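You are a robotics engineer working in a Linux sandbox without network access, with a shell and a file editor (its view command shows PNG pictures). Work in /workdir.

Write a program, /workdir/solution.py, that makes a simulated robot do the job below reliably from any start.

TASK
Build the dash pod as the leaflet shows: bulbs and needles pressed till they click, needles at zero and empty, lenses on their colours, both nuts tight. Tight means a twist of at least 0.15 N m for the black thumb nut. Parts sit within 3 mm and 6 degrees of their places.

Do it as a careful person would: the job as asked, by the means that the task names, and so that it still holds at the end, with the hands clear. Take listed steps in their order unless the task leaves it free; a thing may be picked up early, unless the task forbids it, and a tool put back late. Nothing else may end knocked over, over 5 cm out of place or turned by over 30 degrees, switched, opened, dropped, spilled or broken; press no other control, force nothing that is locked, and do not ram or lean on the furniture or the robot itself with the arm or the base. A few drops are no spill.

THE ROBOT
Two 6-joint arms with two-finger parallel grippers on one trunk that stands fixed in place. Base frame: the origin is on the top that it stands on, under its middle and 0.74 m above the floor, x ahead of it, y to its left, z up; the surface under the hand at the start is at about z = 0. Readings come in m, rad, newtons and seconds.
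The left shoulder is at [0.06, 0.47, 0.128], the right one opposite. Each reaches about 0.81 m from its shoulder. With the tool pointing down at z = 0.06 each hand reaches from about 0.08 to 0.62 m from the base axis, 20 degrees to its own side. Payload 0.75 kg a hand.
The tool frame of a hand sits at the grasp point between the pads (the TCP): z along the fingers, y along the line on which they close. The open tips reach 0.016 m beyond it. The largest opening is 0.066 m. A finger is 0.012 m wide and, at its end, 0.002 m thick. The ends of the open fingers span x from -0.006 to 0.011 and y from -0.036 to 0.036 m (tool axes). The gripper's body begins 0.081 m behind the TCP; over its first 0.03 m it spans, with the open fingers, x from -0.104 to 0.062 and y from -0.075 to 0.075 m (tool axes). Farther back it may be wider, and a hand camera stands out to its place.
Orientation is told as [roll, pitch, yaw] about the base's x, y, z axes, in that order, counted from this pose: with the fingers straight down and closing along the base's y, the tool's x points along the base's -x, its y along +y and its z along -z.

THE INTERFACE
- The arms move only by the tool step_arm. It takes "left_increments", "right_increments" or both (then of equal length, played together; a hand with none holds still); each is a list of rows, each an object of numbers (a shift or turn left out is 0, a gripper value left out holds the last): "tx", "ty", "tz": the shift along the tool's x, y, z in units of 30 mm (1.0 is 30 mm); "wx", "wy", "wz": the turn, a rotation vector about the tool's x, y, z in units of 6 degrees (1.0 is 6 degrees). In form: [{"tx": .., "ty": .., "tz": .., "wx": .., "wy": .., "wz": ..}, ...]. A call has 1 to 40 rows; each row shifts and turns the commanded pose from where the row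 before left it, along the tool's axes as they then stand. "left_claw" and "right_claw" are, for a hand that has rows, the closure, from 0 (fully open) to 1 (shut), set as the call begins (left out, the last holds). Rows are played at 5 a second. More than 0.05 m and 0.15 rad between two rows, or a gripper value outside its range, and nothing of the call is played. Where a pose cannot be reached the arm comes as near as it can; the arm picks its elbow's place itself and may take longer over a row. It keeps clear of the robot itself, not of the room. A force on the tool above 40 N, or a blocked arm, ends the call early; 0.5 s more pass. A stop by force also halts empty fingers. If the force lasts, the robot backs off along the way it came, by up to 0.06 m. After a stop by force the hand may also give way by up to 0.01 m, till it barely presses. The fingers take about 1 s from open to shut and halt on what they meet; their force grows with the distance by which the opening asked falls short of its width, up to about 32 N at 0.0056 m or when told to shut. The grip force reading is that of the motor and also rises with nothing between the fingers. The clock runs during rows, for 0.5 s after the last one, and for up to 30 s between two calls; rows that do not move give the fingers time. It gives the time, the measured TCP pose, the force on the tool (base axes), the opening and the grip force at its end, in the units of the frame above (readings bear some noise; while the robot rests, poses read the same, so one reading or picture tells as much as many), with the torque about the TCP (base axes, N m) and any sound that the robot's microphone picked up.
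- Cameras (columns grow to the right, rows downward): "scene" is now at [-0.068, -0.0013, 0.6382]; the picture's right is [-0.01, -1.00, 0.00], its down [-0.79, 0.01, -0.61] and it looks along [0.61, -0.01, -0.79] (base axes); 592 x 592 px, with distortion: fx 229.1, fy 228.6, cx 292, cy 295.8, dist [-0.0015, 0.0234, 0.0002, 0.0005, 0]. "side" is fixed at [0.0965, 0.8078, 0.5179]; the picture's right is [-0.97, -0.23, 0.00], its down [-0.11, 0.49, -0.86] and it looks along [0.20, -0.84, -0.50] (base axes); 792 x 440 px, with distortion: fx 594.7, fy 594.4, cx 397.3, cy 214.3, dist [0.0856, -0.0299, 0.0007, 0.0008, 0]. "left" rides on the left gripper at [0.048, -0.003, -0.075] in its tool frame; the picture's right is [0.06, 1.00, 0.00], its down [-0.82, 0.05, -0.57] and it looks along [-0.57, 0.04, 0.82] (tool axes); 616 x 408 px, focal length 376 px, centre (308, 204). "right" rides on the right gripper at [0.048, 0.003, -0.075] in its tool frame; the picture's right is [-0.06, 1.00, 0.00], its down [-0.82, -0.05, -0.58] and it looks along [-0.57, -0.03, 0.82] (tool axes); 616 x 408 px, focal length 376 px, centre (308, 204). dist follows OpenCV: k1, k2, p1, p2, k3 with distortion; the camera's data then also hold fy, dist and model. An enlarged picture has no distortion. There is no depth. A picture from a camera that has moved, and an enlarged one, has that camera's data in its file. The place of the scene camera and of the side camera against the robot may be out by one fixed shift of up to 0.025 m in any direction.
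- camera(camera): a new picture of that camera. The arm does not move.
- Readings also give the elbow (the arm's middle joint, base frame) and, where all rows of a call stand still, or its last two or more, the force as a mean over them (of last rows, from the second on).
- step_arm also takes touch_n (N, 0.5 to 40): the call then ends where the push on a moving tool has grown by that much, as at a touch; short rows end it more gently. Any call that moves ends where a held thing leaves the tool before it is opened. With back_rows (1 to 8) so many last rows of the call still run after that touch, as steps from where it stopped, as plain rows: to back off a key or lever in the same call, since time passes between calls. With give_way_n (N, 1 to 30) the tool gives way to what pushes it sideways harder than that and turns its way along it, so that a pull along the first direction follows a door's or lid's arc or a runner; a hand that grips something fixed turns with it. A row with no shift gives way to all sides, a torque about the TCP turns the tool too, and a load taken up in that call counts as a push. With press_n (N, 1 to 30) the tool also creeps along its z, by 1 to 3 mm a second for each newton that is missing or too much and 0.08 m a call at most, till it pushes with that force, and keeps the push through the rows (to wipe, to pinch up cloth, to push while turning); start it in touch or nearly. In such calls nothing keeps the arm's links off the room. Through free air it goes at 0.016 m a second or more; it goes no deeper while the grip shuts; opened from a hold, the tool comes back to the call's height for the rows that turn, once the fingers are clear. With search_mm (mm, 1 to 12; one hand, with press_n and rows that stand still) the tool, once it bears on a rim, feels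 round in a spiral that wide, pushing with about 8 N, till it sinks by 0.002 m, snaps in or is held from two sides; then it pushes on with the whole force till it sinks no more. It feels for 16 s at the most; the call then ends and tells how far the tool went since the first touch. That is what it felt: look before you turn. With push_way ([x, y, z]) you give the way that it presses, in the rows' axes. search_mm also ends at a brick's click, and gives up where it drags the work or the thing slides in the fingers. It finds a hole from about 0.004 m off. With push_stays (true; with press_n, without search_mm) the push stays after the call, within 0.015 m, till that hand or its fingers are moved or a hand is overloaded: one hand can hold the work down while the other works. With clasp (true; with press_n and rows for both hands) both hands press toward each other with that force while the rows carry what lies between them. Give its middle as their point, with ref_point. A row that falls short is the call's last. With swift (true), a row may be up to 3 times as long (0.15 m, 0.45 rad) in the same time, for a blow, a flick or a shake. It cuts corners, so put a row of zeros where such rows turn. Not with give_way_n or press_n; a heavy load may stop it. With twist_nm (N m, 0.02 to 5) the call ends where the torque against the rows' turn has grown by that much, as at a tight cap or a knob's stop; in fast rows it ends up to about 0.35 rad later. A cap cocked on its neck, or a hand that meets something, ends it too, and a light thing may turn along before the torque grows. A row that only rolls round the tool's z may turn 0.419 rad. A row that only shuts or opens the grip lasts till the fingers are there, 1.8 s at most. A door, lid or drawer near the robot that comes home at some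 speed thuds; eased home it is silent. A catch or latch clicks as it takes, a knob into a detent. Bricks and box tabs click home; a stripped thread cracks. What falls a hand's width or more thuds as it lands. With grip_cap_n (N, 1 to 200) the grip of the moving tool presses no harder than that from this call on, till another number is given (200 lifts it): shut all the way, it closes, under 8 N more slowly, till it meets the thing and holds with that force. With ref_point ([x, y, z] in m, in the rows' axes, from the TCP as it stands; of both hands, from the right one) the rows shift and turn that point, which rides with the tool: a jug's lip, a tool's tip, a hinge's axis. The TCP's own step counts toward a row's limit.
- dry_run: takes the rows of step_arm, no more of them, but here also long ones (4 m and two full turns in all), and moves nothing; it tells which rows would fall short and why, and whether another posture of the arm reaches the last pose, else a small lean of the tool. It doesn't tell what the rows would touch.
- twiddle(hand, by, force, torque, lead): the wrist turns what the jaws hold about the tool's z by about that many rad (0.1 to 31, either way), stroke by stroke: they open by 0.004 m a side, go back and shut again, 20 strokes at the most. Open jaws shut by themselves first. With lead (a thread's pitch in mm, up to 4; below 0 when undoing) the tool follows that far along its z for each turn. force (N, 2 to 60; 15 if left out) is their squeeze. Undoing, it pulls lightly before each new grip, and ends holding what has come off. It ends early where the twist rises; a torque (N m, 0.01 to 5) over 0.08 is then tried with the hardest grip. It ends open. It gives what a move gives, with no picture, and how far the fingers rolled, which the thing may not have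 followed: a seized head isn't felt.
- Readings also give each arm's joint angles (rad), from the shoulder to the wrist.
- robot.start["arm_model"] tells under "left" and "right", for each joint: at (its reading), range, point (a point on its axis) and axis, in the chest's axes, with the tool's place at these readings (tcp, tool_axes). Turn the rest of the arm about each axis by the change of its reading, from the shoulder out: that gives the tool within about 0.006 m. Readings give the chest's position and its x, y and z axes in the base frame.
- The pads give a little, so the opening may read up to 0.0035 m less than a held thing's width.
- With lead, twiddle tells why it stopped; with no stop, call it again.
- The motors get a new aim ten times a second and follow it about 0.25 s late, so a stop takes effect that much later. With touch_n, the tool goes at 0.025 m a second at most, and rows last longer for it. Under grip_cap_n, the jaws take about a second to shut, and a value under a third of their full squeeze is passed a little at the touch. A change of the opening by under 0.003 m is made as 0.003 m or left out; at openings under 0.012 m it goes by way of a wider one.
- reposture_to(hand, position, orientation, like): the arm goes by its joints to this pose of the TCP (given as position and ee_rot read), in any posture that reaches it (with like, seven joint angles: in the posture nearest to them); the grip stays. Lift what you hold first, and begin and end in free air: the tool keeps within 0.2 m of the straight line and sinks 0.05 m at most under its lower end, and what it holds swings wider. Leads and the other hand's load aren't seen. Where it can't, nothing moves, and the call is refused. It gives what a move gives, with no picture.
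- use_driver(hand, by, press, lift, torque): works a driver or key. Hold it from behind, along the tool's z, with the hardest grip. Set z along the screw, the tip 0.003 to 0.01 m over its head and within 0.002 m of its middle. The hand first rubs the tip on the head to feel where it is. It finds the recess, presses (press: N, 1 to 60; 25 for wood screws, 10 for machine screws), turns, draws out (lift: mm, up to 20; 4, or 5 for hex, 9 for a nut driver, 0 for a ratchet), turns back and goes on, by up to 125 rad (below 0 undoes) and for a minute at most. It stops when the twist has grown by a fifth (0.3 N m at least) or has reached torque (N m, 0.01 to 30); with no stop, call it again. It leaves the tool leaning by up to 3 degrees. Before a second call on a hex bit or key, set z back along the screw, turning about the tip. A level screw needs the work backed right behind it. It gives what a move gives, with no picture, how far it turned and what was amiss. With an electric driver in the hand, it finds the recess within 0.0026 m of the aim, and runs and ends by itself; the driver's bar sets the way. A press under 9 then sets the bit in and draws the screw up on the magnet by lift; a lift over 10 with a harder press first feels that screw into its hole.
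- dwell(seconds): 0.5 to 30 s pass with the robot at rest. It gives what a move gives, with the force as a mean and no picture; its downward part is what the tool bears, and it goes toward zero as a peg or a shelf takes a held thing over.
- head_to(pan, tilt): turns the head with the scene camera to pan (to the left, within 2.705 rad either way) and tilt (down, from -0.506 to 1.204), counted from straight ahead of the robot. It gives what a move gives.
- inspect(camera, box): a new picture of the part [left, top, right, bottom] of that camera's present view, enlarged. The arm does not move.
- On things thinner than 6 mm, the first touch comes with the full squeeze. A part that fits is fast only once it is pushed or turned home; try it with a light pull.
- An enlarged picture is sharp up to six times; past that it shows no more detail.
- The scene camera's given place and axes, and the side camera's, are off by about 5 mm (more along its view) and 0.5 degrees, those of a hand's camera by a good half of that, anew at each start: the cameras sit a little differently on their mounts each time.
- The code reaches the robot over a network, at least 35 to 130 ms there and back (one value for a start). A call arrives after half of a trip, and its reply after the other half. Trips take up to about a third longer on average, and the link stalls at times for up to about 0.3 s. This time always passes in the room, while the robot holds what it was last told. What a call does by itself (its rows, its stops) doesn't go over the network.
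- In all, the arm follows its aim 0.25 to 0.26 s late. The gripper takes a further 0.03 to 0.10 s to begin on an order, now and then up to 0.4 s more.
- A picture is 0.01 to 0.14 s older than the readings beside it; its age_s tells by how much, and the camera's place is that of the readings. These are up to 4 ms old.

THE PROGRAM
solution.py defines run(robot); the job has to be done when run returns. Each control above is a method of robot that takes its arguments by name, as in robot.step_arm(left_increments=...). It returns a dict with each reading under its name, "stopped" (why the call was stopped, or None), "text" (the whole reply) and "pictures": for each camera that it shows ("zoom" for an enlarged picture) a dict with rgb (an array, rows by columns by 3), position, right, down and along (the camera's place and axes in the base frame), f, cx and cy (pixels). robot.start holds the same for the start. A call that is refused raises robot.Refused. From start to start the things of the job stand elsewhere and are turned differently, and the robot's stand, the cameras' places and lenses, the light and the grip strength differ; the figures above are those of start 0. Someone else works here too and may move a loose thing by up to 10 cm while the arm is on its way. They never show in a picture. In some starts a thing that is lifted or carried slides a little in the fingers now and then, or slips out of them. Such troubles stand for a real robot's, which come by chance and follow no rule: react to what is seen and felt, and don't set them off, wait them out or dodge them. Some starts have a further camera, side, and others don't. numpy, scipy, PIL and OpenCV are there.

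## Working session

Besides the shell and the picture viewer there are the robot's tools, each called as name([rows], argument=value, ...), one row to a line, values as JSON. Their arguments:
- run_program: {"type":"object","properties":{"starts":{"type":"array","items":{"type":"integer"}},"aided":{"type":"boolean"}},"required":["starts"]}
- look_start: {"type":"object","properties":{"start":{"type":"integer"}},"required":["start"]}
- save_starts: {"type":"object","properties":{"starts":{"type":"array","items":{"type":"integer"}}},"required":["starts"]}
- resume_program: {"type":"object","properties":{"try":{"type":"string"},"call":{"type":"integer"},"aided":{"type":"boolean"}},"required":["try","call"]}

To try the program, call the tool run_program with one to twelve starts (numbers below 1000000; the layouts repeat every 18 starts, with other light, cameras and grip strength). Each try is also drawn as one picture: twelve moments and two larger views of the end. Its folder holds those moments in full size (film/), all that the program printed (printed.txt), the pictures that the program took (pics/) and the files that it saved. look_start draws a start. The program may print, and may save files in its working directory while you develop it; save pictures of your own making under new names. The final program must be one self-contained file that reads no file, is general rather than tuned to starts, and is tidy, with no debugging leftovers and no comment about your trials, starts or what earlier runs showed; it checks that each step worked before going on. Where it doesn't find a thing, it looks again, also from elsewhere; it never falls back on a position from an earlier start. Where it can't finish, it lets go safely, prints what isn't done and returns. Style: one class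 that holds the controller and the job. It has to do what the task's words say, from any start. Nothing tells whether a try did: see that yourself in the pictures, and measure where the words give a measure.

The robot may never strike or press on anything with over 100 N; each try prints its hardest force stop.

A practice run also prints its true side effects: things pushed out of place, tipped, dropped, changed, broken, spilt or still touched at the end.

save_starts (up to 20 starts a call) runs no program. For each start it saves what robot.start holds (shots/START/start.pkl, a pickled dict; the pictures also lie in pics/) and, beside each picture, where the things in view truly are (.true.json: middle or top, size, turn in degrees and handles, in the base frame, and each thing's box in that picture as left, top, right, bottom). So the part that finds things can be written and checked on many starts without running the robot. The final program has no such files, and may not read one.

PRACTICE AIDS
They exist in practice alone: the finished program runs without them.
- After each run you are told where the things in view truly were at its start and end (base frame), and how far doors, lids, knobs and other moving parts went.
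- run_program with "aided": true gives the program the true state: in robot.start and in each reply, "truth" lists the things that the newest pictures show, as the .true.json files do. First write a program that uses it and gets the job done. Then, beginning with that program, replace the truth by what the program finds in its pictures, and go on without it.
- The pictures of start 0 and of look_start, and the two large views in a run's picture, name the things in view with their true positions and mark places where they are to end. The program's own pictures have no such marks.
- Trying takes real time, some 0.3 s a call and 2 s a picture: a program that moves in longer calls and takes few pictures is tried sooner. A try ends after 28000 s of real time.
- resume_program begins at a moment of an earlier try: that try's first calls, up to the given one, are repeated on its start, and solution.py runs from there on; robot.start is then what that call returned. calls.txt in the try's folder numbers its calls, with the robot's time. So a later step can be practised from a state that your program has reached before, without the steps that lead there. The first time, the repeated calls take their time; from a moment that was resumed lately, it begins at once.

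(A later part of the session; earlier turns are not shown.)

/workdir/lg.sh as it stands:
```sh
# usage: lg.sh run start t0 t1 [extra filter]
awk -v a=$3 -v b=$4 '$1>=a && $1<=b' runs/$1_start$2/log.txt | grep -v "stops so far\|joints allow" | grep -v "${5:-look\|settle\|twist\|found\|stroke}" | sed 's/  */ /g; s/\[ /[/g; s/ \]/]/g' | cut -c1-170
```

```bash
cd /workdir && cat src/38_find.py
```

```text
# ---------------------------------------------------------------- finding the parts

# Each colour has a weight, and lies within some planes in the space of log(red / green),
# log(green / blue) and log(brightness), all counted from the colour of the pod's floor.
COLOURS = {'green': (1.0, [(-8, 0, 0, -1.6)]),
           'blue': (1.0, [(0, -10, 0, -2.2)]),
           'red': (1.0, [(11, -10, 0, -2.4), (11, 0, 1.5, -3.0)]),
           'orange': (1.0, [(10, 2, 0, -1.2), (3, 16, 4, -6.4)]),
           'yellow': (1.5, [(-28, 18, 0.7, -1.5), (10, 0, 1, 2.5), (0, 0, 5, 4.5), (-10, 0, 0, 3.2)]),
           'white': (1.0, [(-10, -20, 4, 2.5), (0, 0, 9, 4.8), (10, 10, 0, 2.2), (15, 0, 0, 3.0)]),
           'pale': (0.5, [(-4, -10, 3, 2.0), (0, 0, 8, 6.0), (10, 10, 0, 2.2)]),
           'black': (1.0, [(-2, -8, -6, -4.3)]),
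           'hole': (2.0, [(0, 0, -4, -3.0)]),
           'bore': (3.0, [(0, 0, -5, -0.9)]),
           'print': (4.0, [(25, -20, 0, -0.3), (0, 0, 8, 5.0)]),
           'metal': (0.4, [(0, -10, 0, 1.5)]),
           'brass': (0.3, [(-20, 22, -2, -3.5)]),
           'glass': (0.0, [(0, 0, 0, 0)])}
SHADES = list(COLOURS)
REACHES = (3.5, 2.2, 1.4, 0.9, 0.6, 0.5)


def floor_colour(view):
    points = np.c_[ring(*RINGS[1][:2], 12.0), np.full(25, POD_FLOOR)]
    return np.median(sample(view.image, project(view, points)), 0)


def rescale(view, scale, low, size):
    """A piece of a view, from a corner on, in another scale."""
    low, size = np.floor(low), np.array(size, int)
    span = np.rint(size / scale).astype(int)
    layers = [cv2.warpAffine(layer, np.c_[np.eye(2), -low], tuple(span.tolist()), flags=cv2.INTER_NEAREST, borderValue=1)
              for layer in (view.image, view.covered)]
    image, covered = (cv2.resize(layer, tuple(size.tolist()), interpolation=cv2.INTER_AREA) for layer in layers)
    scale = size / span
    return Record(image=image, covered=covered, pose=view.pose, white=view.white, f=view.f * scale.mean(),
                  centre=(view.centre - low + 0.5) * scale - 0.5)


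def close_up(view, kind, point, across, size):
    """A square piece of a view round a point, in a scale in which a part is so many pixels across."""
    scale = across / kind.size * np.linalg.norm(point - view.pose[:3, 3]) / view.f
    piece = rescale(view, scale, project(view, point) - size / scale / 2, (size, size))
    piece.signs = {shape.colour: sign_of(piece, shape.colour) for shape in kind.pieces + kind.spots}
    return piece


def sign_of(view, colour):
    """How much each pixel speaks for a colour, or against it."""
    logs = np.log((view.image + 5) / (np.float32(view.white) + 5))
    red, green, blue = np.moveaxis(logs, 2, 0)
    bright = np.maximum(np.maximum(red, green), blue)
    weight, planes = COLOURS[colour]
    inside = np.min([a * (red - green) + b * (green - blue) + c * bright + d for a, b, c, d in planes], 0)
    return weight * np.clip(inside, -1, 1) * (view.covered == 0)


def stencil(view, kind, pose, heights=None):
    """For each pixel of a view, the place in SHADES of the colour that a part shows there; -1 beside it."""
    eye = carry(inverse(pose), view.pose[None, :3, 3])[0]
    shapes = sorted(kind.pieces, key=lambda piece: -np.linalg.norm(piece.corners.mean(0) - eye))
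    shapes += [patch for patch in kind.spots if (eye[2] - patch.corners[0, 2]) * patch.up > 0]
    image = np.full(view.covered.shape, -1, np.int8)
    for shape in shapes:
        corners = carry(pose, shape.corners)
        corners = corners if heights is None else corners[unhidden(view, corners + (0, 0, 1.5), heights)]
        if len(corners) > 2:
            outline = cv2.convexHull(np.rint(16 * project(view, corners)).astype(np.int32))
            cv2.fillConvexPoly(image, outline, SHADES.index(shape.colour), shift=4)
    return image


def likeness(piece, kind, pose, heights=None):
    """How much a close-up speaks for a part at a pose, and how much it could."""
    image = np.where(piece.covered, -1, stencil(piece, kind, pose, heights))
    signs = [(sign[image == SHADES.index(colour)], COLOURS[colour][0]) for colour, sign in piece.signs.items()]
    return sum(values.sum() for values, _ in signs), sum(len(values) * weight for values, weight in signs) + 1


def sight_line(view, pixel):
    return unit(view.pose[:3, :3] @ np.r_[(pixel - view.centre) / view.f, 1])


def unrest_of(kind, poses, heights):
    """How far a part at each of these poses is from lying at rest: in the air, sunk in or about to tip."""
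    skin = carry(poses, kind.skin)
    over, gaps, under = (skin[..., 2] - height_at(each, skin) for each in (cv2.erode(heights, None), heights, cv2.dilate(heights, None)))
    spread = (skin - carry(poses, kind.mass[None]))[..., :2] @ ring(0, 0, 1, 8).T
    tipping = -np.where((under < gaps.min(1, keepdims=True) + 1.5)[..., None], spread, -kind.size).max(1).min(1)
    return 0.8 * (under.min(1).clip(0) - over.min(1).clip(None, 0)) + 0.2 * np.abs(gaps.min(1)) + 0.3 * np.clip(tipping, 0, 12)


def along_sight(view, kind, pose, step):
    """A part's pose slid along the line of sight to all the heights at which it might lie."""
    middle = carry(pose, kind.middle[None])[0]
    line = middle - view.pose[:3, 3]
    return shift(*np.outer(line / line[2], np.arange(4, 72 + kind.middle[2], step) - middle[2])) @ pose


def lay_down(view, kind, pose, heights):
    """Slides a part along the line of sight to where it comes to rest."""
    poses = along_sight(view, kind, pose, 0.7)
    return poses[unrest_of(kind, poses, heights).argmin()]


def triangulate(views, kind, pose, heights):
    """Slides a part along the first view's line of sight to where the last view shows it."""
    spread = spread_along(np.eye(4), (0.7, 0.7, 0.7), (0.02, 0.02, 0.02))
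    fits = [fit_part(views, kind, guess, heights, spread, (1.6, 0.8)) for guess in along_sight(views[0], kind, pose, 2.0)]
    return max(colour_fits(views, kind, fits, heights), key=lambda fit: fit.edges + 0.2 * fit.colour).pose


def grain(view):
    """The way of the edges in a view, as the cosine and the sine of twice their normal's angle."""
    down, right = np.gradient(cv2.GaussianBlur(np.log(view.image + 10), (0, 0), 0.7), axis=(0, 1))
    layers = [(right ** 2 - down ** 2).sum(2), 2 * (right * down).sum(2)]
    strength = np.hypot(*layers) + 0.002
    return [cv2.GaussianBlur(layer / strength * (view.covered == 0), (0, 0), 0.6) for layer in layers]


def edge_stencils(view, kind, pose):
    """What the edges of a part would add to the grain of a view."""
    edges = shown_edges(view, kind, pose, None)
    pixels = project(view, edges[:, :3])
    x, y = unit(project(view, edges[:, :3] + 0.1 * edges[:, 3:6]) - pixels).T
    layers = np.zeros((2, *view.covered.shape), np.float32)
    layers[(slice(None), *np.rint(pixels).astype(int).T[::-1])] = y ** 2 - x ** 2, -2 * x * y
    return layers / (np.hypot(*layers).sum() + 1)


def rough_poses(view, kind, point):
    """For each way in which a part may lean, the poses near a point in which it fits a view best."""
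    piece, found = close_up(view, kind, point, 32, 96), {}
    layers, blank = grain(piece), altered(piece, covered=0 * piece.covered)
    area = 1.5 * (stencil(piece, kind, shift(*point - kind.middle)) >= 0).sum()
    for attitude in kind.rests:
        pose = shift(*point) @ attitude @ shift(*-kind.middle)
        image = stencil(piece, kind, pose)[22:-22, 22:-22]
        pairs = [(sign, np.float32((image == SHADES.index(colour)) / area)) for colour, sign in piece.signs.items()]
        pairs += zip(layers, edge_stencils(blank, kind, pose)[:, 22:-22, 22:-22])
        score = sum(cv2.matchTemplate(layer, pattern, cv2.TM_CCORR) for layer, pattern in pairs)
        step = np.array(np.unravel_index(score.argmax(), score.shape))[::-1] - 22
        line = sight_line(piece, project(piece, point) + step) * np.linalg.norm(point - view.pose[:3, 3])
        found.setdefault(round(attitude[2, 2], 2), []).append((score.max(), shift(*view.pose[:3, 3] + line - point) @ pose))
    found = [sorted(entries, key=lambda entry: -entry[0])[:2] for entries in found.values()]
    limit = max(0.3, 0.6 * max(entries[0][0] for entries in found))
    return [pose for entries in found for score, pose in entries if score > limit]


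def flipped(kind, pose):
    """A part's pose with its ends exchanged."""
    return pose @ shift(*kind.middle) @ spin('x', np.pi) @ shift(*-kind.middle)


def turn_to_fit(views, kind, pose):
    """Turns a gauge or a needle about its own axis till its colours are where some views show them."""
    pieces = [close_up(view, kind, pose[:3, 3], 100, 200) for view in views]
    poses = pose @ spin('z', FINE_TURNS[np.abs(wrap(FINE_TURNS)).argsort()])
    return max(poses, key=lambda turned_pose: sum(likeness(piece, kind, turned_pose)[0] for piece in pieces))


def colour_fits(views, kind, fits, heights):
    """Adds to each fit of a part how well the colours of some views agree with it."""
    for fit in fits:
        middle = carry(fit.pose, kind.middle[None])[0]
        fit.gain, most = np.sum([likeness(close_up(view, kind, middle, 70, 110), kind, fit.pose, heights) for view in views], 0)
        fit.colour = fit.gain / most
        fit.good = fit.share > 0.35 and fit.share + fit.colour > 0.85 and fit.share * fit.seen > 1.2 * min(kind.size, 60)
        fit.there = min(fit.share, fit.last) > (0.2 if fit.colour > 0.5 else 0.33)
        fit.edges = (fit.share - 0.4) * fit.seen / max(other.seen for other in fits)
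    return fits


def fit_near(views, kind, guess, heights, spread, doubt):
    """The fit of a part at a guess; or else beside it, if the guess meets less than the share `doubt` of what that does."""
    def best_of(fits):
        return max(colour_fits(views, kind, fits, heights), key=lambda fit: fit.edges + 0.2 * fit.colour - 0.03 * fit.surprise)

    def fit_from(pose):
        fits = [fit_part(views, kind, pose, heights, spread / 30 + np.diag([0.12] * 3 + [0.006] * 3) ** 2, REACHES[2:])]
        if kind.turns:
            loose = spread / 30 + spread_along(pose, (0.15, 0.15, 0.15), (0.006, 0.006, 0.05))
            fits += [fit_part(views, kind, start, heights, loose, REACHES[2:]) for start in (pose, turn_to_fit(views, kind, fits[0].pose))]
            if colour_fits(views, kind, fits, heights)[2].colour < max(0.2, fits[1].colour + 0.02):
                fits.pop()
        return best_of(fits)

    steps = np.random.default_rng(0).multivariate_normal(np.zeros(6), 2 * spread, 12)
    moved = best_of([fit_part(views, kind, guess, heights, spread, REACHES, step) for step in [np.zeros(6), *steps]])
    calm, moved = fit_from(guess), fit_from(moved.pose)
    return calm if calm.share >= doubt * moved.share else moved


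def seek_at(views, kind, point, heights):
    """The best fit of a part that lies near a point in any attitude, if there is any."""
    def fitted(pose):
        return fit_part(views, kind, pose, heights, spread, reaches)

    def ranked(fits):
        gain = max([100] + [fit.gain for fit in colour_fits(views, kind, fits, heights)])
        return sorted(fits, key=lambda fit: 0.06 * unrest_of(kind, fit.pose[None], heights)[0] - 1.6 * fit.edges - fit.gain / gain)

    reaches = np.maximum(kind.size * np.array([0.07, 0.045, 0.03, 0.015]), (2.0, 1.5, 1.0, 0.8))
    spread = spread_along(np.eye(4), kind.size * np.array([0.08, 0.08, 0.02]), (0.05, 0.05, 0.15))
    dial, uneven = 'print' in [patch.colour for patch in kind.spots], over_pod(shift(*point))
    guesses = [shift(x, y, RACK_FLOOR) for x, y in RACK_HOLES if kind.name == 'bulb' and np.hypot(x - point[0], y - point[1]) < 20]
    for view in views:
        poses = rough_poses(view, tumbled(kind) if uneven else kind, point)
        poses += [flipped(kind, pose) for pose in poses if (kind.even or dial) and abs(pose[2, 2]) < 0.1]
        poses = [lay_down(view, kind, pose, heights) for pose in poses]
        guesses += [turn_to_fit(views, kind, fitted(pose).pose) for pose in poses] if dial else poses
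    if not guesses:
        return None
    best = ranked([fitted(guess) for guess in guesses])
    dice, middle = np.random.default_rng(0), shift(*kind.middle)
    for _ in range(2):
        if uneven and 0.5 < best[0].share + best[0].colour < 1.3:
            guesses = [nudge(fit.pose @ middle, dice.normal(0, [0.04 * kind.size] * 3 + [1.5 * kind.sway] * 3)) for fit in best[:6] * 5]
            best = ranked(best[:6] + [fitted(guess @ inverse(middle)) for guess in guesses])
    return ranked(best[:1] + [fitted(lay_down(views[0], kind, fit.pose, heights)) for fit in best[:3]])[0]


def refit(views, kind, pose, heights):
    """The fit of a part that is thought to lie at a pose, but may be at another height or in another attitude."""
    spread = spread_along(np.eye(4), (3, 3, 1), (kind.sway, kind.sway, 0.15))
    fit = fit_near(views, kind, pose, heights, spread, 0.97)
    if min(fit.share, fit.last) < 0.6:
        found = seek_at(views, kind, carry(pose, kind.middle[None])[0], heights)
        guesses = [found.pose] if found and found.good else []
        if over_pod(pose):
            guesses += [triangulate(views, kind, guess, heights) for guess in [pose, flipped(kind, pose)] + guesses]
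        others = [fit_near(views, kind, guess, heights, spread, 0.97) for guess in guesses]
        fit = max([fit] + others, key=lambda other: other.share + 0.12 * (other is fit))
    return fit


def hide_part(view, kind, pose):
    for piece in kind.pieces:
        cover_up(view, carry(pose, piece.corners), 1.2 * view.f / np.linalg.norm(pose[:3, 3] - view.pose[:3, 3]))


def in_work_area(view):
    """Which pixels of a view look at the part of the table that the hands can get at."""
    rows, columns = np.indices(view.covered.shape)
    lines = np.dstack([(np.dstack([columns, rows]) - view.centre) / view.f, np.ones(rows.shape)]) @ view.pose[:3, :3].T
    places = view.pose[:2, 3] + lines[..., :2] * (view.pose[2, 3] - 15) / np.maximum(-lines[..., 2:], 0.01)
    return np.all((places > WORK_AREA.min(0)) & (places < WORK_AREA.max(0)), -1)


def seek(view, kind, heights, count):
    """Looks through a view for up to so many parts of a kind; gives their fits, the best first."""
    scale = 8 / min(kind.size, 60) * view.pose[2, 3] / view.f
    small = rescale(view, scale, (0, 0), np.array(view.covered.shape[::-1]) * scale)
    hints = np.max([sign_of(small, colour) for colour in kind.colours], 0).clip(0) * in_work_area(small)
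    width = 0.25 * kind.size * small.f / view.pose[2, 3]
    hints, fits = cv2.GaussianBlur(hints, (0, 0), width) - cv2.GaussianBlur(hints, (0, 0), 2.5 * width), []
    view = altered(view, covered=view.covered.copy())
    for _ in range(2 * count + 3):
        pixel = np.array(np.unravel_index(hints.argmax(), hints.shape))[::-1]
        if hints.max() < 0.04 or sum(fit.share + fit.colour > 1.2 for fit in fits) >= count:
            break
        cv2.circle(hints, pixel.tolist(), int(2.2 * width), 0, -1)
        line = sight_line(small, pixel)
        point = view.pose[:3, 3] + line * (20 - view.pose[2, 3]) / min(line[2], -0.1)
        fit = seek_at([view], kind, point, heights)
        if fit and fit.good and unrest_of(kind, fit.pose[None], heights)[0] < 6 + 0.15 * kind.size:
            fits.append(fit)
            hide_part(view, kind, fit.pose)
    return sorted(fits, key=lambda fit: -fit.share - fit.colour)[:count]


def news(view, before):
    """A view of the pod in which all that has not changed since an earlier one is painted in a colour that no part has."""
    corners = np.c_[box(-50, 70, -100, 100)[:4], np.full(4, WALL_TOP)]
    warp = cv2.getPerspectiveTransform(*(np.float32(project(each, corners)) for each in (before, view)))
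    old = cv2.warpPerspective(before.image, warp, view.covered.shape[::-1], view.image.copy(), borderMode=cv2.BORDER_TRANSPARENT)
    new, old = (np.log(cv2.GaussianBlur(image, (0, 0), 0.8) + 20) for image in (view.image, old))
    changed = np.maximum(new - cv2.dilate(old, None), cv2.erode(old, None) - new).max(2) > 0.07
    pod = altered(view, covered=0 * view.covered)
    cover_up(pod, prism(box(-70, 90, -125, 125), BOARD_TOP, 80), 1)
    share = np.clip(4 * cv2.GaussianBlur(np.float32(changed), (0, 0), 3.0) - 0.5, 0, pod.covered > 0)[..., None]
    return altered(view, image=share * view.image + (1 - share) * np.float32(view.white * (0.9, 0.78, 0.6)))


def over_pod(pose):
    return abs(pose[0, 3] - 10) < 82 and abs(pose[1, 3]) < 126


def tumbled(kind):
    """A kind of part as it may lie on uneven ground."""
    rolls = range(0, 360, 60) if kind.turns else (0,)
    return kind if kind.name == 'cover' else altered(kind, rests=kind.rests + attitudes(range(20, 180, 20), 16, rolls))


def leaflet_points(across, up):
    across, up = np.broadcast_arrays(across, up)
    return np.c_[up / LEAFLET_SLOPE, across, up]


def find_leaflet(view):
    """The pose of the middle of the leaflet's foot, found by the sheet being lighter than the table."""
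    def border(inset):
        sides = [leaflet_points(way * (LEAFLET_HALF - inset), np.arange(8, 50, 4)) for way in (1, -1)]
        return np.vstack([leaflet_points(np.linspace(-200, 200, 21), 1.5 * inset)] + sides)

    grey = cv2.GaussianBlur(view.image.mean(2), (0, 0), 3)
    x, y, turn = (axis.ravel() for axis in np.meshgrid(np.arange(140, 230, 3), np.arange(-150, 151, 3), np.arange(-0.1, 0.11, 0.025)))
    poses = (shift(x, y) @ spin('z', turn)).astype(np.float32)
    inner, outer = (sample(grey, project(view, carry(poses, border(inset)))).sum(1) for inset in (4, -4))
    return poses[(inner - outer).argmax()].astype(float)


def look_alikes(kind):
    """The solids in and beside the pod that have the colour of a kind of part."""
    solids = [prism(box(-132, -112, -61, 61), BOARD_TOP, BOARD_TOP + 0.5)] * ('white' in kind.colours)
    solids += [turned([(4.5, WALL_TOP), (4.5, STUD_TOP)], x, y) for x, y in STUDS]
    solids += [turned([(12.8, POD_FLOOR)], *place) for place, colour in zip(SOCKETS, LENS_COLOURS) if colour in kind.colours]
    return solids + [turned([(8, POD_FLOOR), (8, SOCKET_TOP)], *place) for place in SOCKETS if 'black' in kind.colours]


def whole_pod(kind):
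    label = prism(box(-132, -112, -61, 61), BOARD_TOP, BOARD_TOP + 0.5)
    return look_alikes(kind) + [prism(box(-59, 78, -113, 113), BOARD_TOP, WALL_TOP), label]


def hide_fixtures(view, base, leaflet):
    """Leaves out of a view what looks like a part but is none."""
    sheet = np.vstack([leaflet_points(np.array([-1, 1]) * (LEAFLET_HALF + 5), up) for up in (-6, 300)])
    for corners in [carry(leaflet, sheet)] + fixtures(base):
        cover_up(view, corners, view.f / 300)
```

```bash
cd /workdir && python - <<'EOF'
import cv2,numpy as np
ims=[cv2.imread('runs/050_start161/ov/%03d.jpg'%n) for n in (62,72,85,98)]
a=np.vstack([np.hstack(ims[:2]),np.hstack(ims[2:])])
p=cv2.imread('runs/050_start161/ov/pano_0593.jpg'); print(p.shape)
p=p[:, :480]; p=cv2.resize(p,None,fx=2,fy=2)
cv2.imwrite('tmp/a.png',np.vstack([a,p[200:800]]))
EOF
```

```text
[ WARN:0@0.030] global loadsave.cpp:275 findDecoder imread_('runs/050_start161/ov/pano_0593.jpg'): can't open/read file: check file path/integrity
Traceback (most recent call last):
  File "<stdin>", line 4, in <module>
AttributeError: 'NoneType' object has no attribute 'shape'
```

View /workdir/tmp/a.png

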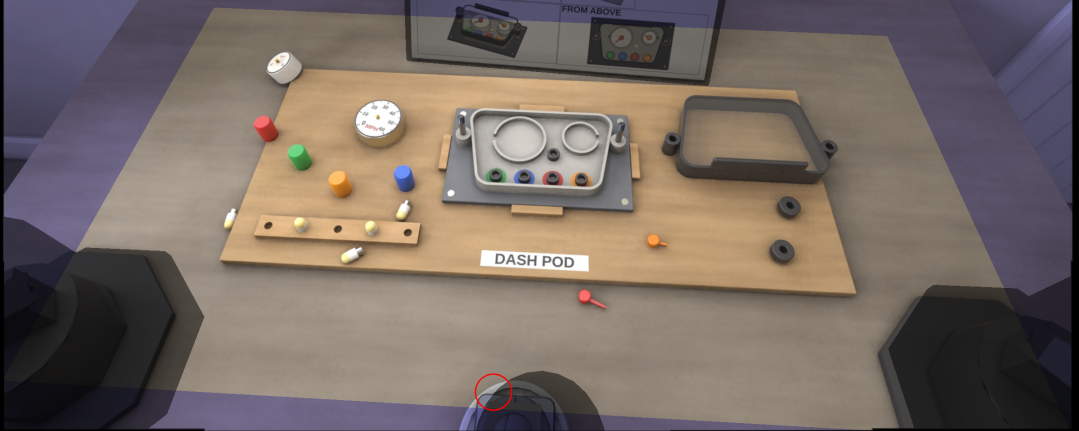

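```bash
cd /workdir && python - <<'EOF'
import cv2,numpy as np,glob
ims=[cv2.imread('runs/050_start161/ov/%03d.jpg'%n) for n in (62,72,85,98)]
a=np.vstack([np.hstack(ims[:2]),np.hstack(ims[2:])])
f=sorted(glob.glob('runs/050_start161/ov/pano_*.jpg')); print(f)
p=cv2.imread(f[2]); print(p.shape)
p=p[:, :480]; p=cv2.resize(p,None,fx=2,fy=2)
cv2.imwrite('tmp/a.png',np.vstack([a,p[400:1000]]))
EOF
```

```text
['runs/050_start161/ov/pano_0011.jpg', 'runs/050_start161/ov/pano_0365.jpg', 'runs/050_start161/ov/pano_0565.jpg', 'runs/050_start161/ov/pano_0592.jpg', 'runs/050_start161/ov/pano_0621.jpg', 'runs/050_start161/ov/pano_0649.jpg', 'runs/050_start161/ov/pano_0677.jpg', 'runs/050_start161/ov/pano_0705.jpg', 'runs/050_start161/ov/pano_0733.jpg', 'runs/050_start161/ov/pano_0763.jpg', 'runs/050_start161/ov/pano_0793.jpg', 'runs/050_start161/ov/pano_0822.jpg', 'runs/050_start161/ov/pano_0850.jpg', 'runs/050_start161/ov/pano_0879.jpg']
(733, 1735, 3)
```

View /workdir/tmp/a.png

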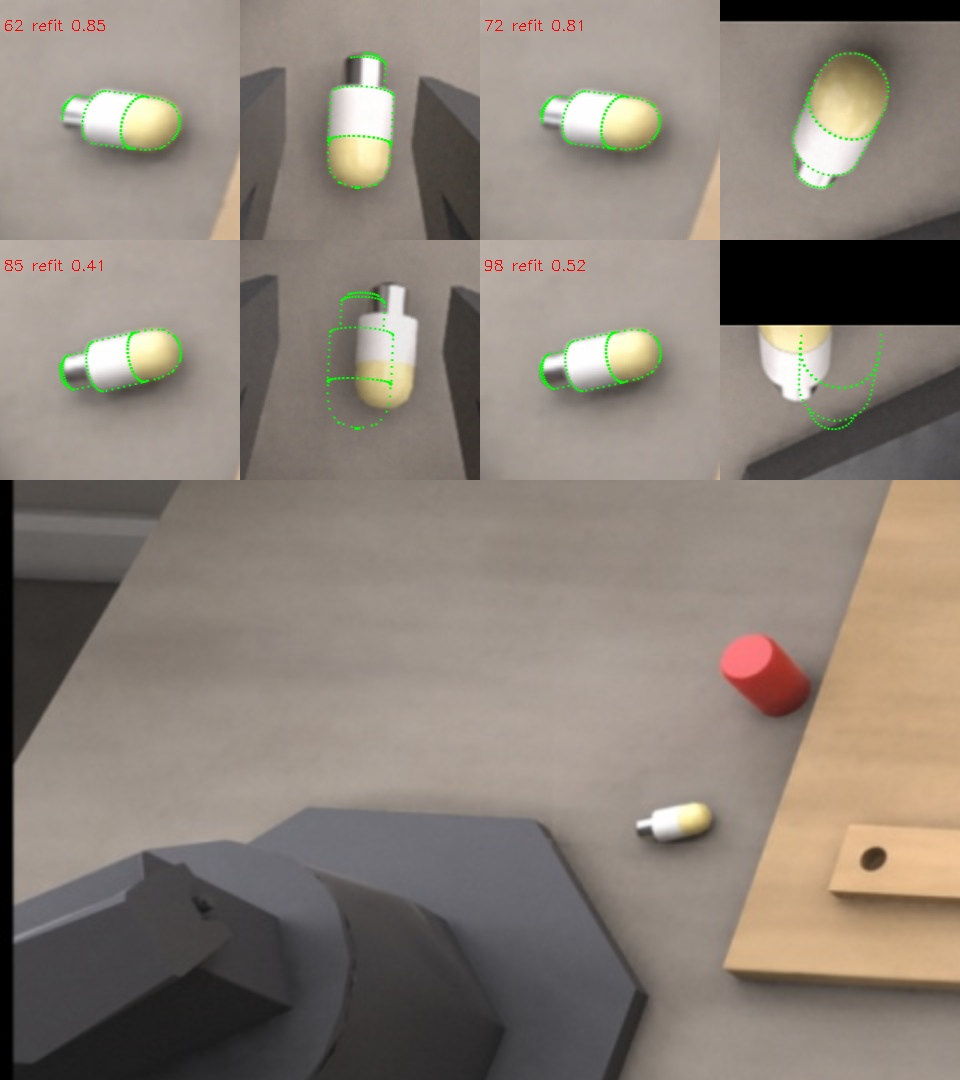

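```bash
cd /workdir && cat t7.py; grep "found\|foot" runs/050_start161/log.txt | head -20 | cut -c1-150; cat src/37_parts.py | sed -n 150,203p
```

```text
from fn import *
import glob
NAME={'dash bulb':'bulb','black thumb nut':'nut','dash pod cover':'cover'}
def nm(t): return NAME.get(t['name'],t['name'].replace(' lamp',''))
files=sys.argv[1:] or sorted(glob.glob('pano/*.pkl'))
for f in files:
    d=pickle.load(open(f,'rb')); t0=time.time()
    if 'packed' in d: v=unpack(d['packed'])
    else:
        v=Record(**d['view']); v.covered|=cv2.dilate(np.uint8(v.image.max(2)==0),np.ones((9,9),np.uint8)); v.image=v.image.astype(np.float32); v.white=floor_colour(v)
    s=DashPodBuilder.__new__(DashPodBuilder); s.arms=[Record(base=d['base'],held=None)]*2; s.parts=parts_list(); s.leaflet=find_leaflet(v); s.ground=surroundings(d['base'],s.leaflet); s.remap()
    F={}; s.note=lambda tag,part,view,fit:F.__setitem__(id(part),fit)
    s.search(v,whole_pod); out=[]
    for p in s.parts:
        if p.pose is None: out.append(p.kind.name+' LOST'); continue
        c=carry(p.pose,p.kind.middle[None])[0]; t=min((t for t in d['truth'] if nm(t)==p.kind.name),key=lambda t:np.linalg.norm(t['c']-c)); t['tilt']=t['tilt'] or 0
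        e=errs(p.kind,p.pose,t)
        if np.linalg.norm(e[:3])>4 or abs(e[3])>12 or abs(e[4])>10: out.append('%s %s at %s s%.2f c%.2f'%(p.kind.name,e.round(),c.round(),F[id(p)].share,F[id(p)].colour))
    print(f,'%.0fs'%(time.time()-t0),out,flush=True)
11 foot 0.17635920643806458 [ -6.8  -20.36  -0.  ]
11 foot 0.7797203660011292 [-0.01 24.51 -0.  ]
11 found #1 cover [  60.97 -238.02   33.79] lean 0 share 0.82 col 0.61
11 found #2 speedometer [101.54 221.89  26.71] lean 1 share 0.79 col 0.87
11 found #3 fuel gauge [159.32 344.86  20.64] lean 23 share 0.89 col 0.75
11 found #4 long needle [-111.71 -157.56   17.27] lean 1 share 0.87 col 0.92
11 found #5 orange lens [-34.92 212.04  27.13] lean 0 share 0.93 col 0.96
11 found #6 red lens [-27.9  369.95  15.19] lean 0 share 0.91 col 0.97
11 found #7 blue lens [-58.91 148.    27.09] lean 0 share 0.91 col 0.86
11 found #8 green lens [ 16.11 263.01  27.11] lean 0 share 0.93 col 0.87
11 found #9 bulb [-93.63 376.19  14.47] lean 91 share 0.87 col 0.87
11 found #10 bulb [-158.18  166.88    6.11] lean 89 share 0.79 col 0.91
11 found #11 bulb [-172.07  315.95    6.12] lean 90 share 0.82 col 0.87
11 found #12 bulb [-137.21  124.21   18.02] lean 90 share 0.82 col 0.86
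11 found #13 bulb [-99.91 185.01  25.01] lean 0 share 0.73 col 0.52
11 found #14 nut [ -21.15 -293.07   19.43] lean 1 share 0.69 col 0.89
11 found #15 nut [-126.19 -263.9    19.42] lean 0 share 0.67 col 0.81
11 found #16 short needle [ -77.36 -220.24   17.29] lean 2 share 0.79 col 0.96
365 found #40 cover [  60.99 -237.95   33.71] lean 0 share 0.82 col 0.62
365 found #41 speedometer [101.58 222.02  26.64] lean 1 share 0.79 col 0.86
        heights[tuple(cells)] = np.maximum(heights[tuple(cells)], np.where(enter < leave, leave, 0))


def shown_edges(view, kind, pose, heights):
    """The edges of a part that a view shows, in the bench frame."""
    edges = kind.edges
    rays = unit(carry(inverse(pose), view.pose[None, :3, 3]) - edges[:, :3])
    first, second = (rays * edges[:, 7:10]).sum(1) > 0, (rays * edges[:, 10:13]).sum(1) > 0
    shown = np.flatnonzero((first != second) | (first & (edges[:, 13] > 0)))
    for piece in kind.pieces:
        enter, leave = pierced(piece.planes + (0, 0, 0, 0.12), edges[shown, :3], rays[shown])
        shown = shown[np.maximum(enter, 0) >= leave]
    edges = np.c_[carry(pose, edges[shown, :3]), edges[shown, 3:6] @ pose[:3, :3].T, edges[shown, 6]]
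    edges = edges[in_picture(view, edges[:, :3])]
    return edges if heights is None else edges[unhidden(view, edges[:, :3] + (0, 0, 1.0), heights)]


def fit_part(views, kind, pose, heights, spread, reaches, step=np.zeros(6)):
    """Moves a part, from a step beside a pose on, till its edges lie on those of some views.

    Gives the pose, the length of edge in sight and the share of it that was met: in all, and in the last view.
    """
    to_middle = shift(*kind.middle)
    guess = pose @ to_middle
    middle, prior = nudge(guess, step), np.linalg.inv(spread)
    for reach in reaches:
        sets, met, seen = [], np.zeros(len(views)), np.full(len(views), 1e-6)
        for i, view in enumerate(views):
            edges = shown_edges(view, kind, middle @ inverse(to_middle), heights)
            pixels = max(1.5, reach * view.f / np.linalg.norm(middle[:3, 3] - view.pose[:3, 3]))
            if len(edges) >= 12:
                runs = np.linalg.norm(np.cross(edges[:, 3:6], unit(edges[:, :3] - view.pose[:3, 3])), axis=1)
                sets.append((i, carry(inverse(middle), edges[:, :3]), runs, pixels, *find_edges(view, edges, pixels)))
        for _ in range(3):
            information, pull = prior, prior @ gap(middle, guess)
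            for i, local, runs, pixels, found, normal, clear in sets:
                points = carry(middle, local)
                miss = ((found - project(views[i], points)) * normal).sum(1)
                weight = 0.6 * runs / kind.spacing * clear / (1 + (miss / (0.3 * pixels)) ** 2) ** 2
                terms = pixel_terms(views[i], points, normal, middle[:3, 3])
                information, pull = information + terms.T @ (terms * weight[:, None]), pull + terms.T @ (weight * miss)
                met[i], seen[i] = (runs * clear * (np.abs(miss) < 0.5 * pixels)).sum(), runs.sum()
            middle = nudge(middle, np.linalg.solve(information, pull))
    miss = gap(guess, middle)
    return Record(pose=middle @ inverse(to_middle), seen=seen.sum(), share=met.sum() / seen.sum(), last=met[-1] / seen[-1],
                  surprise=np.sqrt(miss @ prior @ miss))


def spread_along(axes, shifts, turns):
    """The covariance of a pose that is uncertain by so much along and about the axes of another."""
    both = np.kron(np.eye(2), axes[:3, :3])
    return both @ np.diag(np.r_[shifts, turns] ** 2) @ both.T
```

```bash
cd /workdir && grep -H " foot " runs/04[6-8]*/log.txt runs/050*/log.txt | sed 's/runs.//; s/.log.txt//; s/  */ /g' | awk '{printf "%s %.2f %s %s %s %s\n",$1,$3,$4,$5,$6,$7}' | paste - - ; sh lg.sh 050 153 0 2000 'look\|settle\|found\|twist\|stroke' | grep -B28 -A10 TROUBLE | cut -c1-150
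```

```text
046_start110:11 0.69 [-8.9 14.96 -0. ]	046_start110:11 0.88 [-16.56 11.12 -0. ]
046_start117:12 0.80 [11.03 8.87 -0. ]	046_start117:12 0.90 [ 6.6 4.64 -0.
046_start118:11 0.82 [-21.85 -13.43 -0. ]	046_start118:11 0.89 [-22.9 -17.13 -0. ]
046_start119:12 0.85 [-13.37 13.3 -0. ]	046_start119:12 0.89 [-14.22 9.54 -0. ]
046_start120:12 0.72 [-9.6 12.34 -0. ]	046_start120:12 0.81 [-6.53 8.43 -0. ]
046_start121:12 0.86 [ 3.58 -15.18 -0.	046_start121:12 0.84 [ 7.29 -19.08 -0.
046_start122:12 0.88 [ 13.29 -14.88 -0.	046_start122:12 0.90 [ 12.75 -18.51 -0.
046_start123:12 0.92 [18.76 -5.94 -0. ]	046_start123:12 0.85 [22.32 -9.92 -0. ]
046_start205:12 0.85 [ 8.16 25.74 -0.	046_start205:12 0.89 [11.24 22.03 -0. ]
046_start207:11 0.86 [-12.09 -0.85 -0. ]	046_start207:11 0.76 [-8.14 -4.94 -0. ]
047_start124:13 0.77 [17.9 0.51 -0. ]	047_start124:13 0.94 [15.24 -3.29 -0. ]
047_start125:12 0.92 [15.74 3.06 -0. ]	047_start125:12 0.87 [18.58 -0.97 -0. ]
047_start126:12 0.82 [ 9.34 -14.42 -0.	047_start126:12 0.85 [ 3.3 -18.07 -0.
047_start127:12 0.76 [ 5.53 -5.02 -0.	047_start127:12 0.87 [ 0.9 -9. -0.
047_start128:12 0.83 [ 20.33 -18.81 -0.	047_start128:12 0.92 [ 20.22 -22.61 -0.
047_start129:12 0.89 [13.6 20.99 -0. ]	047_start129:12 0.90 [11.65 16.97 -0. ]
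047_start130:12 0.92 [ 9.2 -11.8 -0.	047_start130:12 0.91 [ 8.46 -15.71 -0.
047_start131:12 0.91 [ 9.64 -15.9 -0.	047_start131:12 0.87 [ 10.53 -19.91 -0.
047_start132:12 0.90 [16.27 7.7 -0. ]	047_start132:12 0.92 [15.05 3.92 -0. ]
047_start133:12 0.81 [23.53 4.94 -0. ]	047_start133:12 0.95 [17.74 1.11 -0. ]
047_start134:12 0.92 [21.19 -9.33 -0. ]	047_start134:12 0.81 [ 23.91 -13.41 -0.
047_start135:12 0.91 [13.04 -9.96 -0. ]	047_start135:12 0.91 [ 13.33 -14.07 -0.
048_start136:18 0.84 [ 8.86 -1.69 -0.	048_start136:18 0.92 [ 8.29 -5.41 -0.
048_start137:12 0.84 [21.03 8.48 -0. ]	048_start137:12 0.90 [13.08 4.8 -0. ]
048_start138:12 0.92 [ 2.99 -18.97 -0.	048_start138:12 0.86 [ 3.54 -22.95 -0.
048_start139:12 0.84 [ 6.7 16.3 -0.	048_start139:12 0.92 [ 5.78 12.73 -0.
048_start140:12 0.84 [ 8.99 23.37 -0.	048_start140:12 0.92 [ 7.64 19.77 -0.
048_start141:12 0.80 [-9.33 16.94 -0. ]	048_start141:12 0.89 [-10.67 12.91 -0. ]
048_start142:12 0.70 [-2.27 17.74 -0. ]	048_start142:12 0.89 [-7.22 13.89 -0. ]
048_start143:12 0.86 [10.61 13.22 -0. ]	048_start143:12 0.78 [21.26 9.17 -0. ]
048_start208:12 0.84 [22.43 2.54 -0. ]	048_start208:12 0.92 [20.55 -1.36 -0. ]
048_start209:12 0.92 [-10.89 -7.52 -0. ]	048_start209:12 0.76 [ -7.73 -11.47 -0.
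048_start210:12 0.83 [-17.22 6.85 -0. ]	048_start210:12 0.90 [-18.4 2.88 -0. ]
048_start211:12 0.87 [ 14.73 -15.84 -0.	048_start211:12 0.89 [ 17.66 -19.72 -0.
050_start153:12 0.77 [-12.8 9.64 -0. ]	050_start153:12 0.88 [-15.76 5.37 -0. ]
050_start155:11 0.94 [17.95 -5.24 -0. ]	050_start155:11 0.89 [15.99 -9.14 -0. ]
050_start161:11 0.18 [ -6.8 -20.36 -0.	050_start161:11 0.78 [-0.01 24.51 -0. ]
050_start171:11 0.86 [ 3.24 17.89 -0.	050_start171:11 0.92 [ 4.18 13.79 -0.
050_start179:11 0.91 [18.85 7.71 -0. ]	050_start179:11 0.91 [18.74 3.55 -0. ]
050_start189:11 0.90 [ 8.94 3.69 -0.	050_start189:11 0.82 [13.3 -0.28 -0. ]
426 closed [0.88 0.18 -0.21 -0.13 0.07 0.14] w 10.3 F [0.14 -0.28 3.55]
428 grip #47 bulb s0.70 l0.87 c0.85 [54, 39] moved [0. -0. -0.2 -0.1 -0.1 0.] at [-80.6 35.7 47.8] err [-0.6 -0.2 -0.1] tilt 90/90 yaw 13/-131.0
435 grip #48 bulb s0.67 l0.79 c0.75 [47, 39] moved [-0. 0. -0. 0.1 -0.1 0.] at [-27.1 18.3 56.6] err [-0.1 0.3 -0.2] tilt 0/0 yaw 30/16.0
438 grip #49 bulb s0.72 l0.83 c0.73 [43, 38] moved [0. -0. 0. 0.1 -0.1 0.] at [-26.5 17.3 42.4] err [0.5 0.3 0.6] tilt 0/0 yaw 30/16.0
442 peck [-0.27 0.17 -3.32 0.01 -0.03 0.01] [0. 0. 0.] [0. 0. 0.] [1. -1.8 2.5]
445 pushed 3 [0.03 -0.23 1.09 -0.31 0.2 -0.08] w 10.3 F [2.4 -1.5 9.8]
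447 pushed 7 [0.01 -0.23 1.05 -0.26 0.3 0.08] w 10.3 F [2.2 -2.8 14.6]
448 REPLY {'heard': 'snap'}
448 pushed 11 [0.16 -0.07 0.29 -0.19 0.31 0.46] w 10.3 F [2.7 -3.3 18.2]
459 seat #50 bulb s0.78 l0.81 c0.75 [105, 101] moved [-0. -0. 0.1 0. -0.1 0.] at [-27. 17. 27.1] err [-0. -0. 0.3] tilt 0/0 yaw 0/16.0
459 DONE bulb [-0.03 -0.01 0.05 0.05 -0.09 0.] real 388 cpu 34
459 ===== bulb
459 grasp bulb left lean 0 cost inf 
459 rake left [-143.02 362.56 4.25] [-0.84 -0.55 -0.]
467 refit #51 bulb s0.85 l0.82 c0.90 [148, 211] moved [0.1 0.3 -0.5 -1.1 -0. -0.5] at [-148.4 358.3 5.4] err [0.3 0.2 -0.4] tilt 89/90 yaw 91/8.0
485 slide [-0.01 0.11 0. 0. 0. -0.07]
485 grasp bulb left lean 0 cost inf 
485 rake left [-150.35 354.11 4.28] [-0.6 -0.8 -0.]
501 refit #64 bulb s0.79 l0.77 c0.89 [158, 208] moved [-0. 0.3 -0.1 -0.1 -0.1 0.2] at [-158.5 349.6 5.9] err [-0.3 0.1 0.] tilt 89/90 yaw 121/30.0
535 slide [0.03 -0.01 0. 0. 0. 0.04]
535 grasp bulb left lean 0 cost inf 
535 rake left [-154.58 355.04 4.25] [-0.71 -0.71 -0.]
548 refit #77 bulb s0.83 l0.83 c0.90 [158, 210] moved [0. 0.2 -0.1 -0.1 -0. 0.2] at [-158.4 349.6 5.8] err [-0.3 0. -0.] tilt 89/90 yaw 120/30.0
592 slide [-0. 0.01 0. 0. 0. 0.01]
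592 grasp bulb left lean 0 cost inf 
592 rake left [-148.75 352.62 4.28] [-0.56 -0.83 -0.]
605 refit #90 bulb s0.79 l0.77 c0.88 [158, 211] moved [-0. 0.2 -0.1 -0.1 -0. 0.1] at [-158.5 349.6 5.9] err [-0.4 0. 0.] tilt 89/90 yaw 121/30.0
649 slide [-0. -0. 0. 0. 0. -0.04]
649 TROUBLE the hand does not get to the bulb
658 slide [0.01 0. 0. 0. 0. 0.03]
658 ===== bulb
658 grasp bulb left lean 0 cost inf 
658 rake left [-148.95 353.83 4.25] [-0.64 -0.77 -0.]
671 refit #115 bulb s0.78 l0.74 c0.89 [158, 207] moved [-0. 0.3 -0.1 -0.1 -0. 0.3] at [-158.4 349.6 5.9] err [-0.3 0.1 -0.] tilt 90/90 yaw 120/30.0
687 slide [-0.02 0. 0. 0. 0. -0.03]
687 grasp bulb left lean -90 cost 42.2 
700 refit #128 bulb s0.81 l0.77 c0.88 [161, 209] moved [0.1 0.3 -0.7 -0.5 -0.7 0.8] at [-166.4 338.8 5.1] err [0.3 0.4 -0.6] tilt 89/90 yaw 143/52.0
704 refit #129 bulb s0.72 l0.72 c0.82 [0, 207] moved [-0. -0.1 0. 0.1 0.1 -0.1] at [-166.4 338.7 5.1] err [0.3 0.3 -0.6] tilt 89/90 yaw 142/52.0
708 closed [-0.55 1.07 -0.34 0.16 0.26 0.01] w 10.1 F [-1.12 0.26 3.54]
```

```bash
cd /workdir && sh lg.sh 050 153 459 700 'found.*\(lens\|gauge\|speed\|needle\|nut\|cover\)' | cut -c1-150; awk '$2>=498 && $2<=536' runs/050_start153/calls.txt | tr '\n' ';'
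```

```text
459 seat #50 bulb s0.78 l0.81 c0.75 [105, 101] moved [-0. -0. 0.1 0. -0.1 0.] at [-27. 17. 27.1] err [-0. -0. 0.3] tilt 0/0 yaw 0/16.0
459 DONE bulb [-0.03 -0.01 0.05 0.05 -0.09 0.] real 388 cpu 34
459 ===== bulb
459 grasp bulb left lean 0 cost inf 
459 rake left [-143.02 362.56 4.25] [-0.84 -0.55 -0.]
467 look left share 0.84 [0.16 -0.19 -0.27 0.67 -0.54 -0.32]
467 refit #51 bulb s0.85 l0.82 c0.90 [148, 211] moved [0.1 0.3 -0.5 -1.1 -0. -0.5] at [-148.4 358.3 5.4] err [0.3 0.2 -0.4] tilt 89/90 yaw 91/8.0
471 settle [-0.68 -0.88 0.38] [0. 0. 0.] [1.1 -0.9 4.6]
474 settle [0.31 0.15 0.3] [-0.27 -0.35 0.] [0.7 -1.4 4.5]
476 settle [-0.24 0.05 -0.05] [-0.27 -0.35 0.] [0.3 -2.4 2.5]
485 slide [-0.01 0.11 0. 0. 0. -0.07]
485 found #60 bulb [-152.33 338.83 6.1] lean 90 share 0.83 col 0.88
485 grasp bulb left lean 0 cost inf 
485 rake left [-150.35 354.11 4.28] [-0.6 -0.8 -0.]
501 look left share 0.88 [-0. -0.13 -0.18 0.23 0.1 -0.4]
501 refit #64 bulb s0.79 l0.77 c0.89 [158, 208] moved [-0. 0.3 -0.1 -0.1 -0.1 0.2] at [-158.5 349.6 5.9] err [-0.3 0.1 0.] tilt 89/90 yaw 121/30.0
505 settle [-0.58 0.58 -0.83] [0. 0. 0.] [1.4 0.1 3.9]
507 settle [-1.56 1.09 -1.97] [-0.23 0.23 0.] [1. -0.5 3.4]
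510 settle [-0.51 -1.06 -5.6] [-0.86 0.67 0.] [1.3 -0.8 4.]
513 settle [-0. -0.73 -5.22] [-1.06 0.25 -1.5] [-0.2 -0.5 3.2]
516 settle [-0.31 -0.83 -17.01] [-1.06 -0.05 0.] [1.1 -0.3 3.5]
520 settle [-0.93 -1.21 -16.47] [-1.06 -0.38 -1.5] [2.4 -1.9 2.3]
524 settle [-0.82 0.11 -15.03] [-1.43 -0.86 -3.] [-0.1 -0.6 3.]
535 slide [0.03 -0.01 0. 0. 0. 0.04]
535 found #73 bulb [-152.31 338.81 6.07] lean 89 share 0.82 col 0.88
535 grasp bulb left lean 0 cost inf 
535 rake left [-154.58 355.04 4.25] [-0.71 -0.71 -0.]
548 look left share 0.86 [0.07 -0.1 -0.19 0.29 -0.44 -0.21]
548 refit #77 bulb s0.83 l0.83 c0.90 [158, 210] moved [0. 0.2 -0.1 -0.1 -0. 0.2] at [-158.4 349.6 5.8] err [-0.3 0. -0.] tilt 89/90 yaw 120/30.0
556 settle [-1.73 -1.13 -18.59] [0. 0. 0.] [0.3 -0.1 3.1]
560 settle [-1.18 -0.43 -16.74] [-0.69 -0.45 -1.5] [1.6 0.1 4.8]
564 settle [-0.86 -0.69 -14.86] [-1.16 -0.62 -3.] [0.4 -0.5 3.7]
568 settle [-0.68 -0.15 -14.55] [-1.51 -0.9 -4.5] [1.5 -0.5 4.]
572 settle [-0.49 -0.25 -19.15] [-1.78 -0.9 0.] [2.3 0.3 3.2]
577 settle [0.09 0.61 -16.84] [-1.78 -0.9 -1.5] [0.3 -1. 3.8]
581 settle [-0.13 0.7 -15.76] [-1.78 -0.9 -3.] [0.9 -0.6 3.6]
592 slide [-0. 0.01 0. 0. 0. 0.01]
592 found #86 bulb [-152.35 338.81 6.1] lean 89 share 0.83 col 0.88
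592 grasp bulb left lean 0 cost inf 
592 rake left [-148.75 352.62 4.28] [-0.56 -0.83 -0.]
605 look left share 0.81 [0.13 -0.05 -0.04 -0.29 -0.41 0.44]
605 refit #90 bulb s0.79 l0.77 c0.88 [158, 211] moved [-0. 0.2 -0.1 -0.1 -0. 0.1] at [-158.5 349.6 5.9] err [-0.4 0. 0.] tilt 89/90 yaw 121/30.0
612 settle [-2.26 -0.66 -19.54] [0. 0. 0.] [0.9 -0.5 3.8]
617 settle [-0.99 -0.72 -16.52] [-0.9 -0.27 -1.5] [0.4 -0.5 2.8]
621 settle [-0.77 0.16 -15.73] [-1.3 -0.56 -3.] [0.3 -0.5 4.6]
625 settle [-0.46 -0.21 -14.4] [-1.61 -0.56 -4.5] [0.2 -1. 4.]
629 settle [-0.37 0.55 -18.8] [-1.79 -0.56 0.] [-0.4 -1.3 4.]
634 settle [-1.06 0.39 -16.71] [-1.79 -0.56 -1.5] [0.6 -1.5 4.3]
638 settle [-0.05 -0.13 -17.78] [-2.21 -0.56 -3.] [1.3 -0.3 3.6]
649 slide [-0. -0. 0. 0. 0. -0.04]
649 found #99 bulb [-152.34 338.8 6.1] lean 90 share 0.83 col 0.88
649 TROUBLE the hand does not get to the bulb
658 slide [0.01 0. 0. 0. 0. 0.03]
658 found #111 bulb [-152.32 338.82 6.08] lean 90 share 0.82 col 0.88
658 ===== bulb
658 grasp bulb left lean 0 cost inf 
658 rake left [-148.95 353.83 4.25] [-0.64 -0.77 -0.]
671 look left share 0.87 [0.01 -0.11 -0.31 0.26 -0.11 0.22]
671 refit #115 bulb s0.78 l0.74 c0.89 [158, 207] moved [-0. 0.3 -0.1 -0.1 -0. 0.3] at [-158.4 349.6 5.9] err [-0.3 0.1 -0.] tilt 90/90 yaw 120/30.0
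675 settle [-0.33 -0.45 -0.19] [0. 0. 0.] [0. -1.7 4.2]
677 settle [-0.12 -0.43 -0.58] [0. 0. 0.] [0.4 2.1 14.4]
687 slide [-0.02 0. 0. 0. 0. -0.03]
687 found #124 bulb [-156.72 331.14 6.07] lean 90 share 0.80 col 0.87
687 grasp bulb left lean -90 cost 42.2 
700 look left share 0.83 [0.13 -0.27 -0. -0.22 -0.55 -0.15]
700 refit #128 bulb s0.81 l0.77 c0.88 [161, 209] moved [0.1 0.3 -0.7 -0.5 -0.7 0.8] at [-166.4 338.8 5.1] err [0.3 0.4 -0.6] tilt 89/90 yaw 143/52.0
293 501.0 s step_arm;294 501.2 s camera;295 503.5 s step_arm;296 505.2 s step_arm;297 507.4 s step_arm;298 509.8 s step_arm;299 512.6 s step_arm;300 515.5 s step_arm;301 520.0 s step_arm;302 524.1 s step_arm;303 527.4 s step_arm;304 530.4 s step_arm;305 534.9 s step_arm;306 535.3 s inspect;307 535.4 s inspect;308 535.6 s inspect;309 535.7 s inspect;310 535.9 s inspect;311 536.0 s inspect;
```

```bash
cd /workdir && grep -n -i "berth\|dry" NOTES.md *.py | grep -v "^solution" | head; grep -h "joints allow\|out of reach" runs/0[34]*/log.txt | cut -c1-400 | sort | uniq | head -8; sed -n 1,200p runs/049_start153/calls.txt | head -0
```

```text
372    REPLY {'left hand out of reach, approached as far as the arm can': "row 2 (row 2: the arm would meet the robot's body; short by 0.005 m and 0.0 rad)"}
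372 TROUBLE the left arm was stopped: out of reach
## ctx 9
initial commanded pose != reading (nominal rot 0, z+6mm) -> sync by reposture_to at start; lag prior refit (lagfit.py)
```

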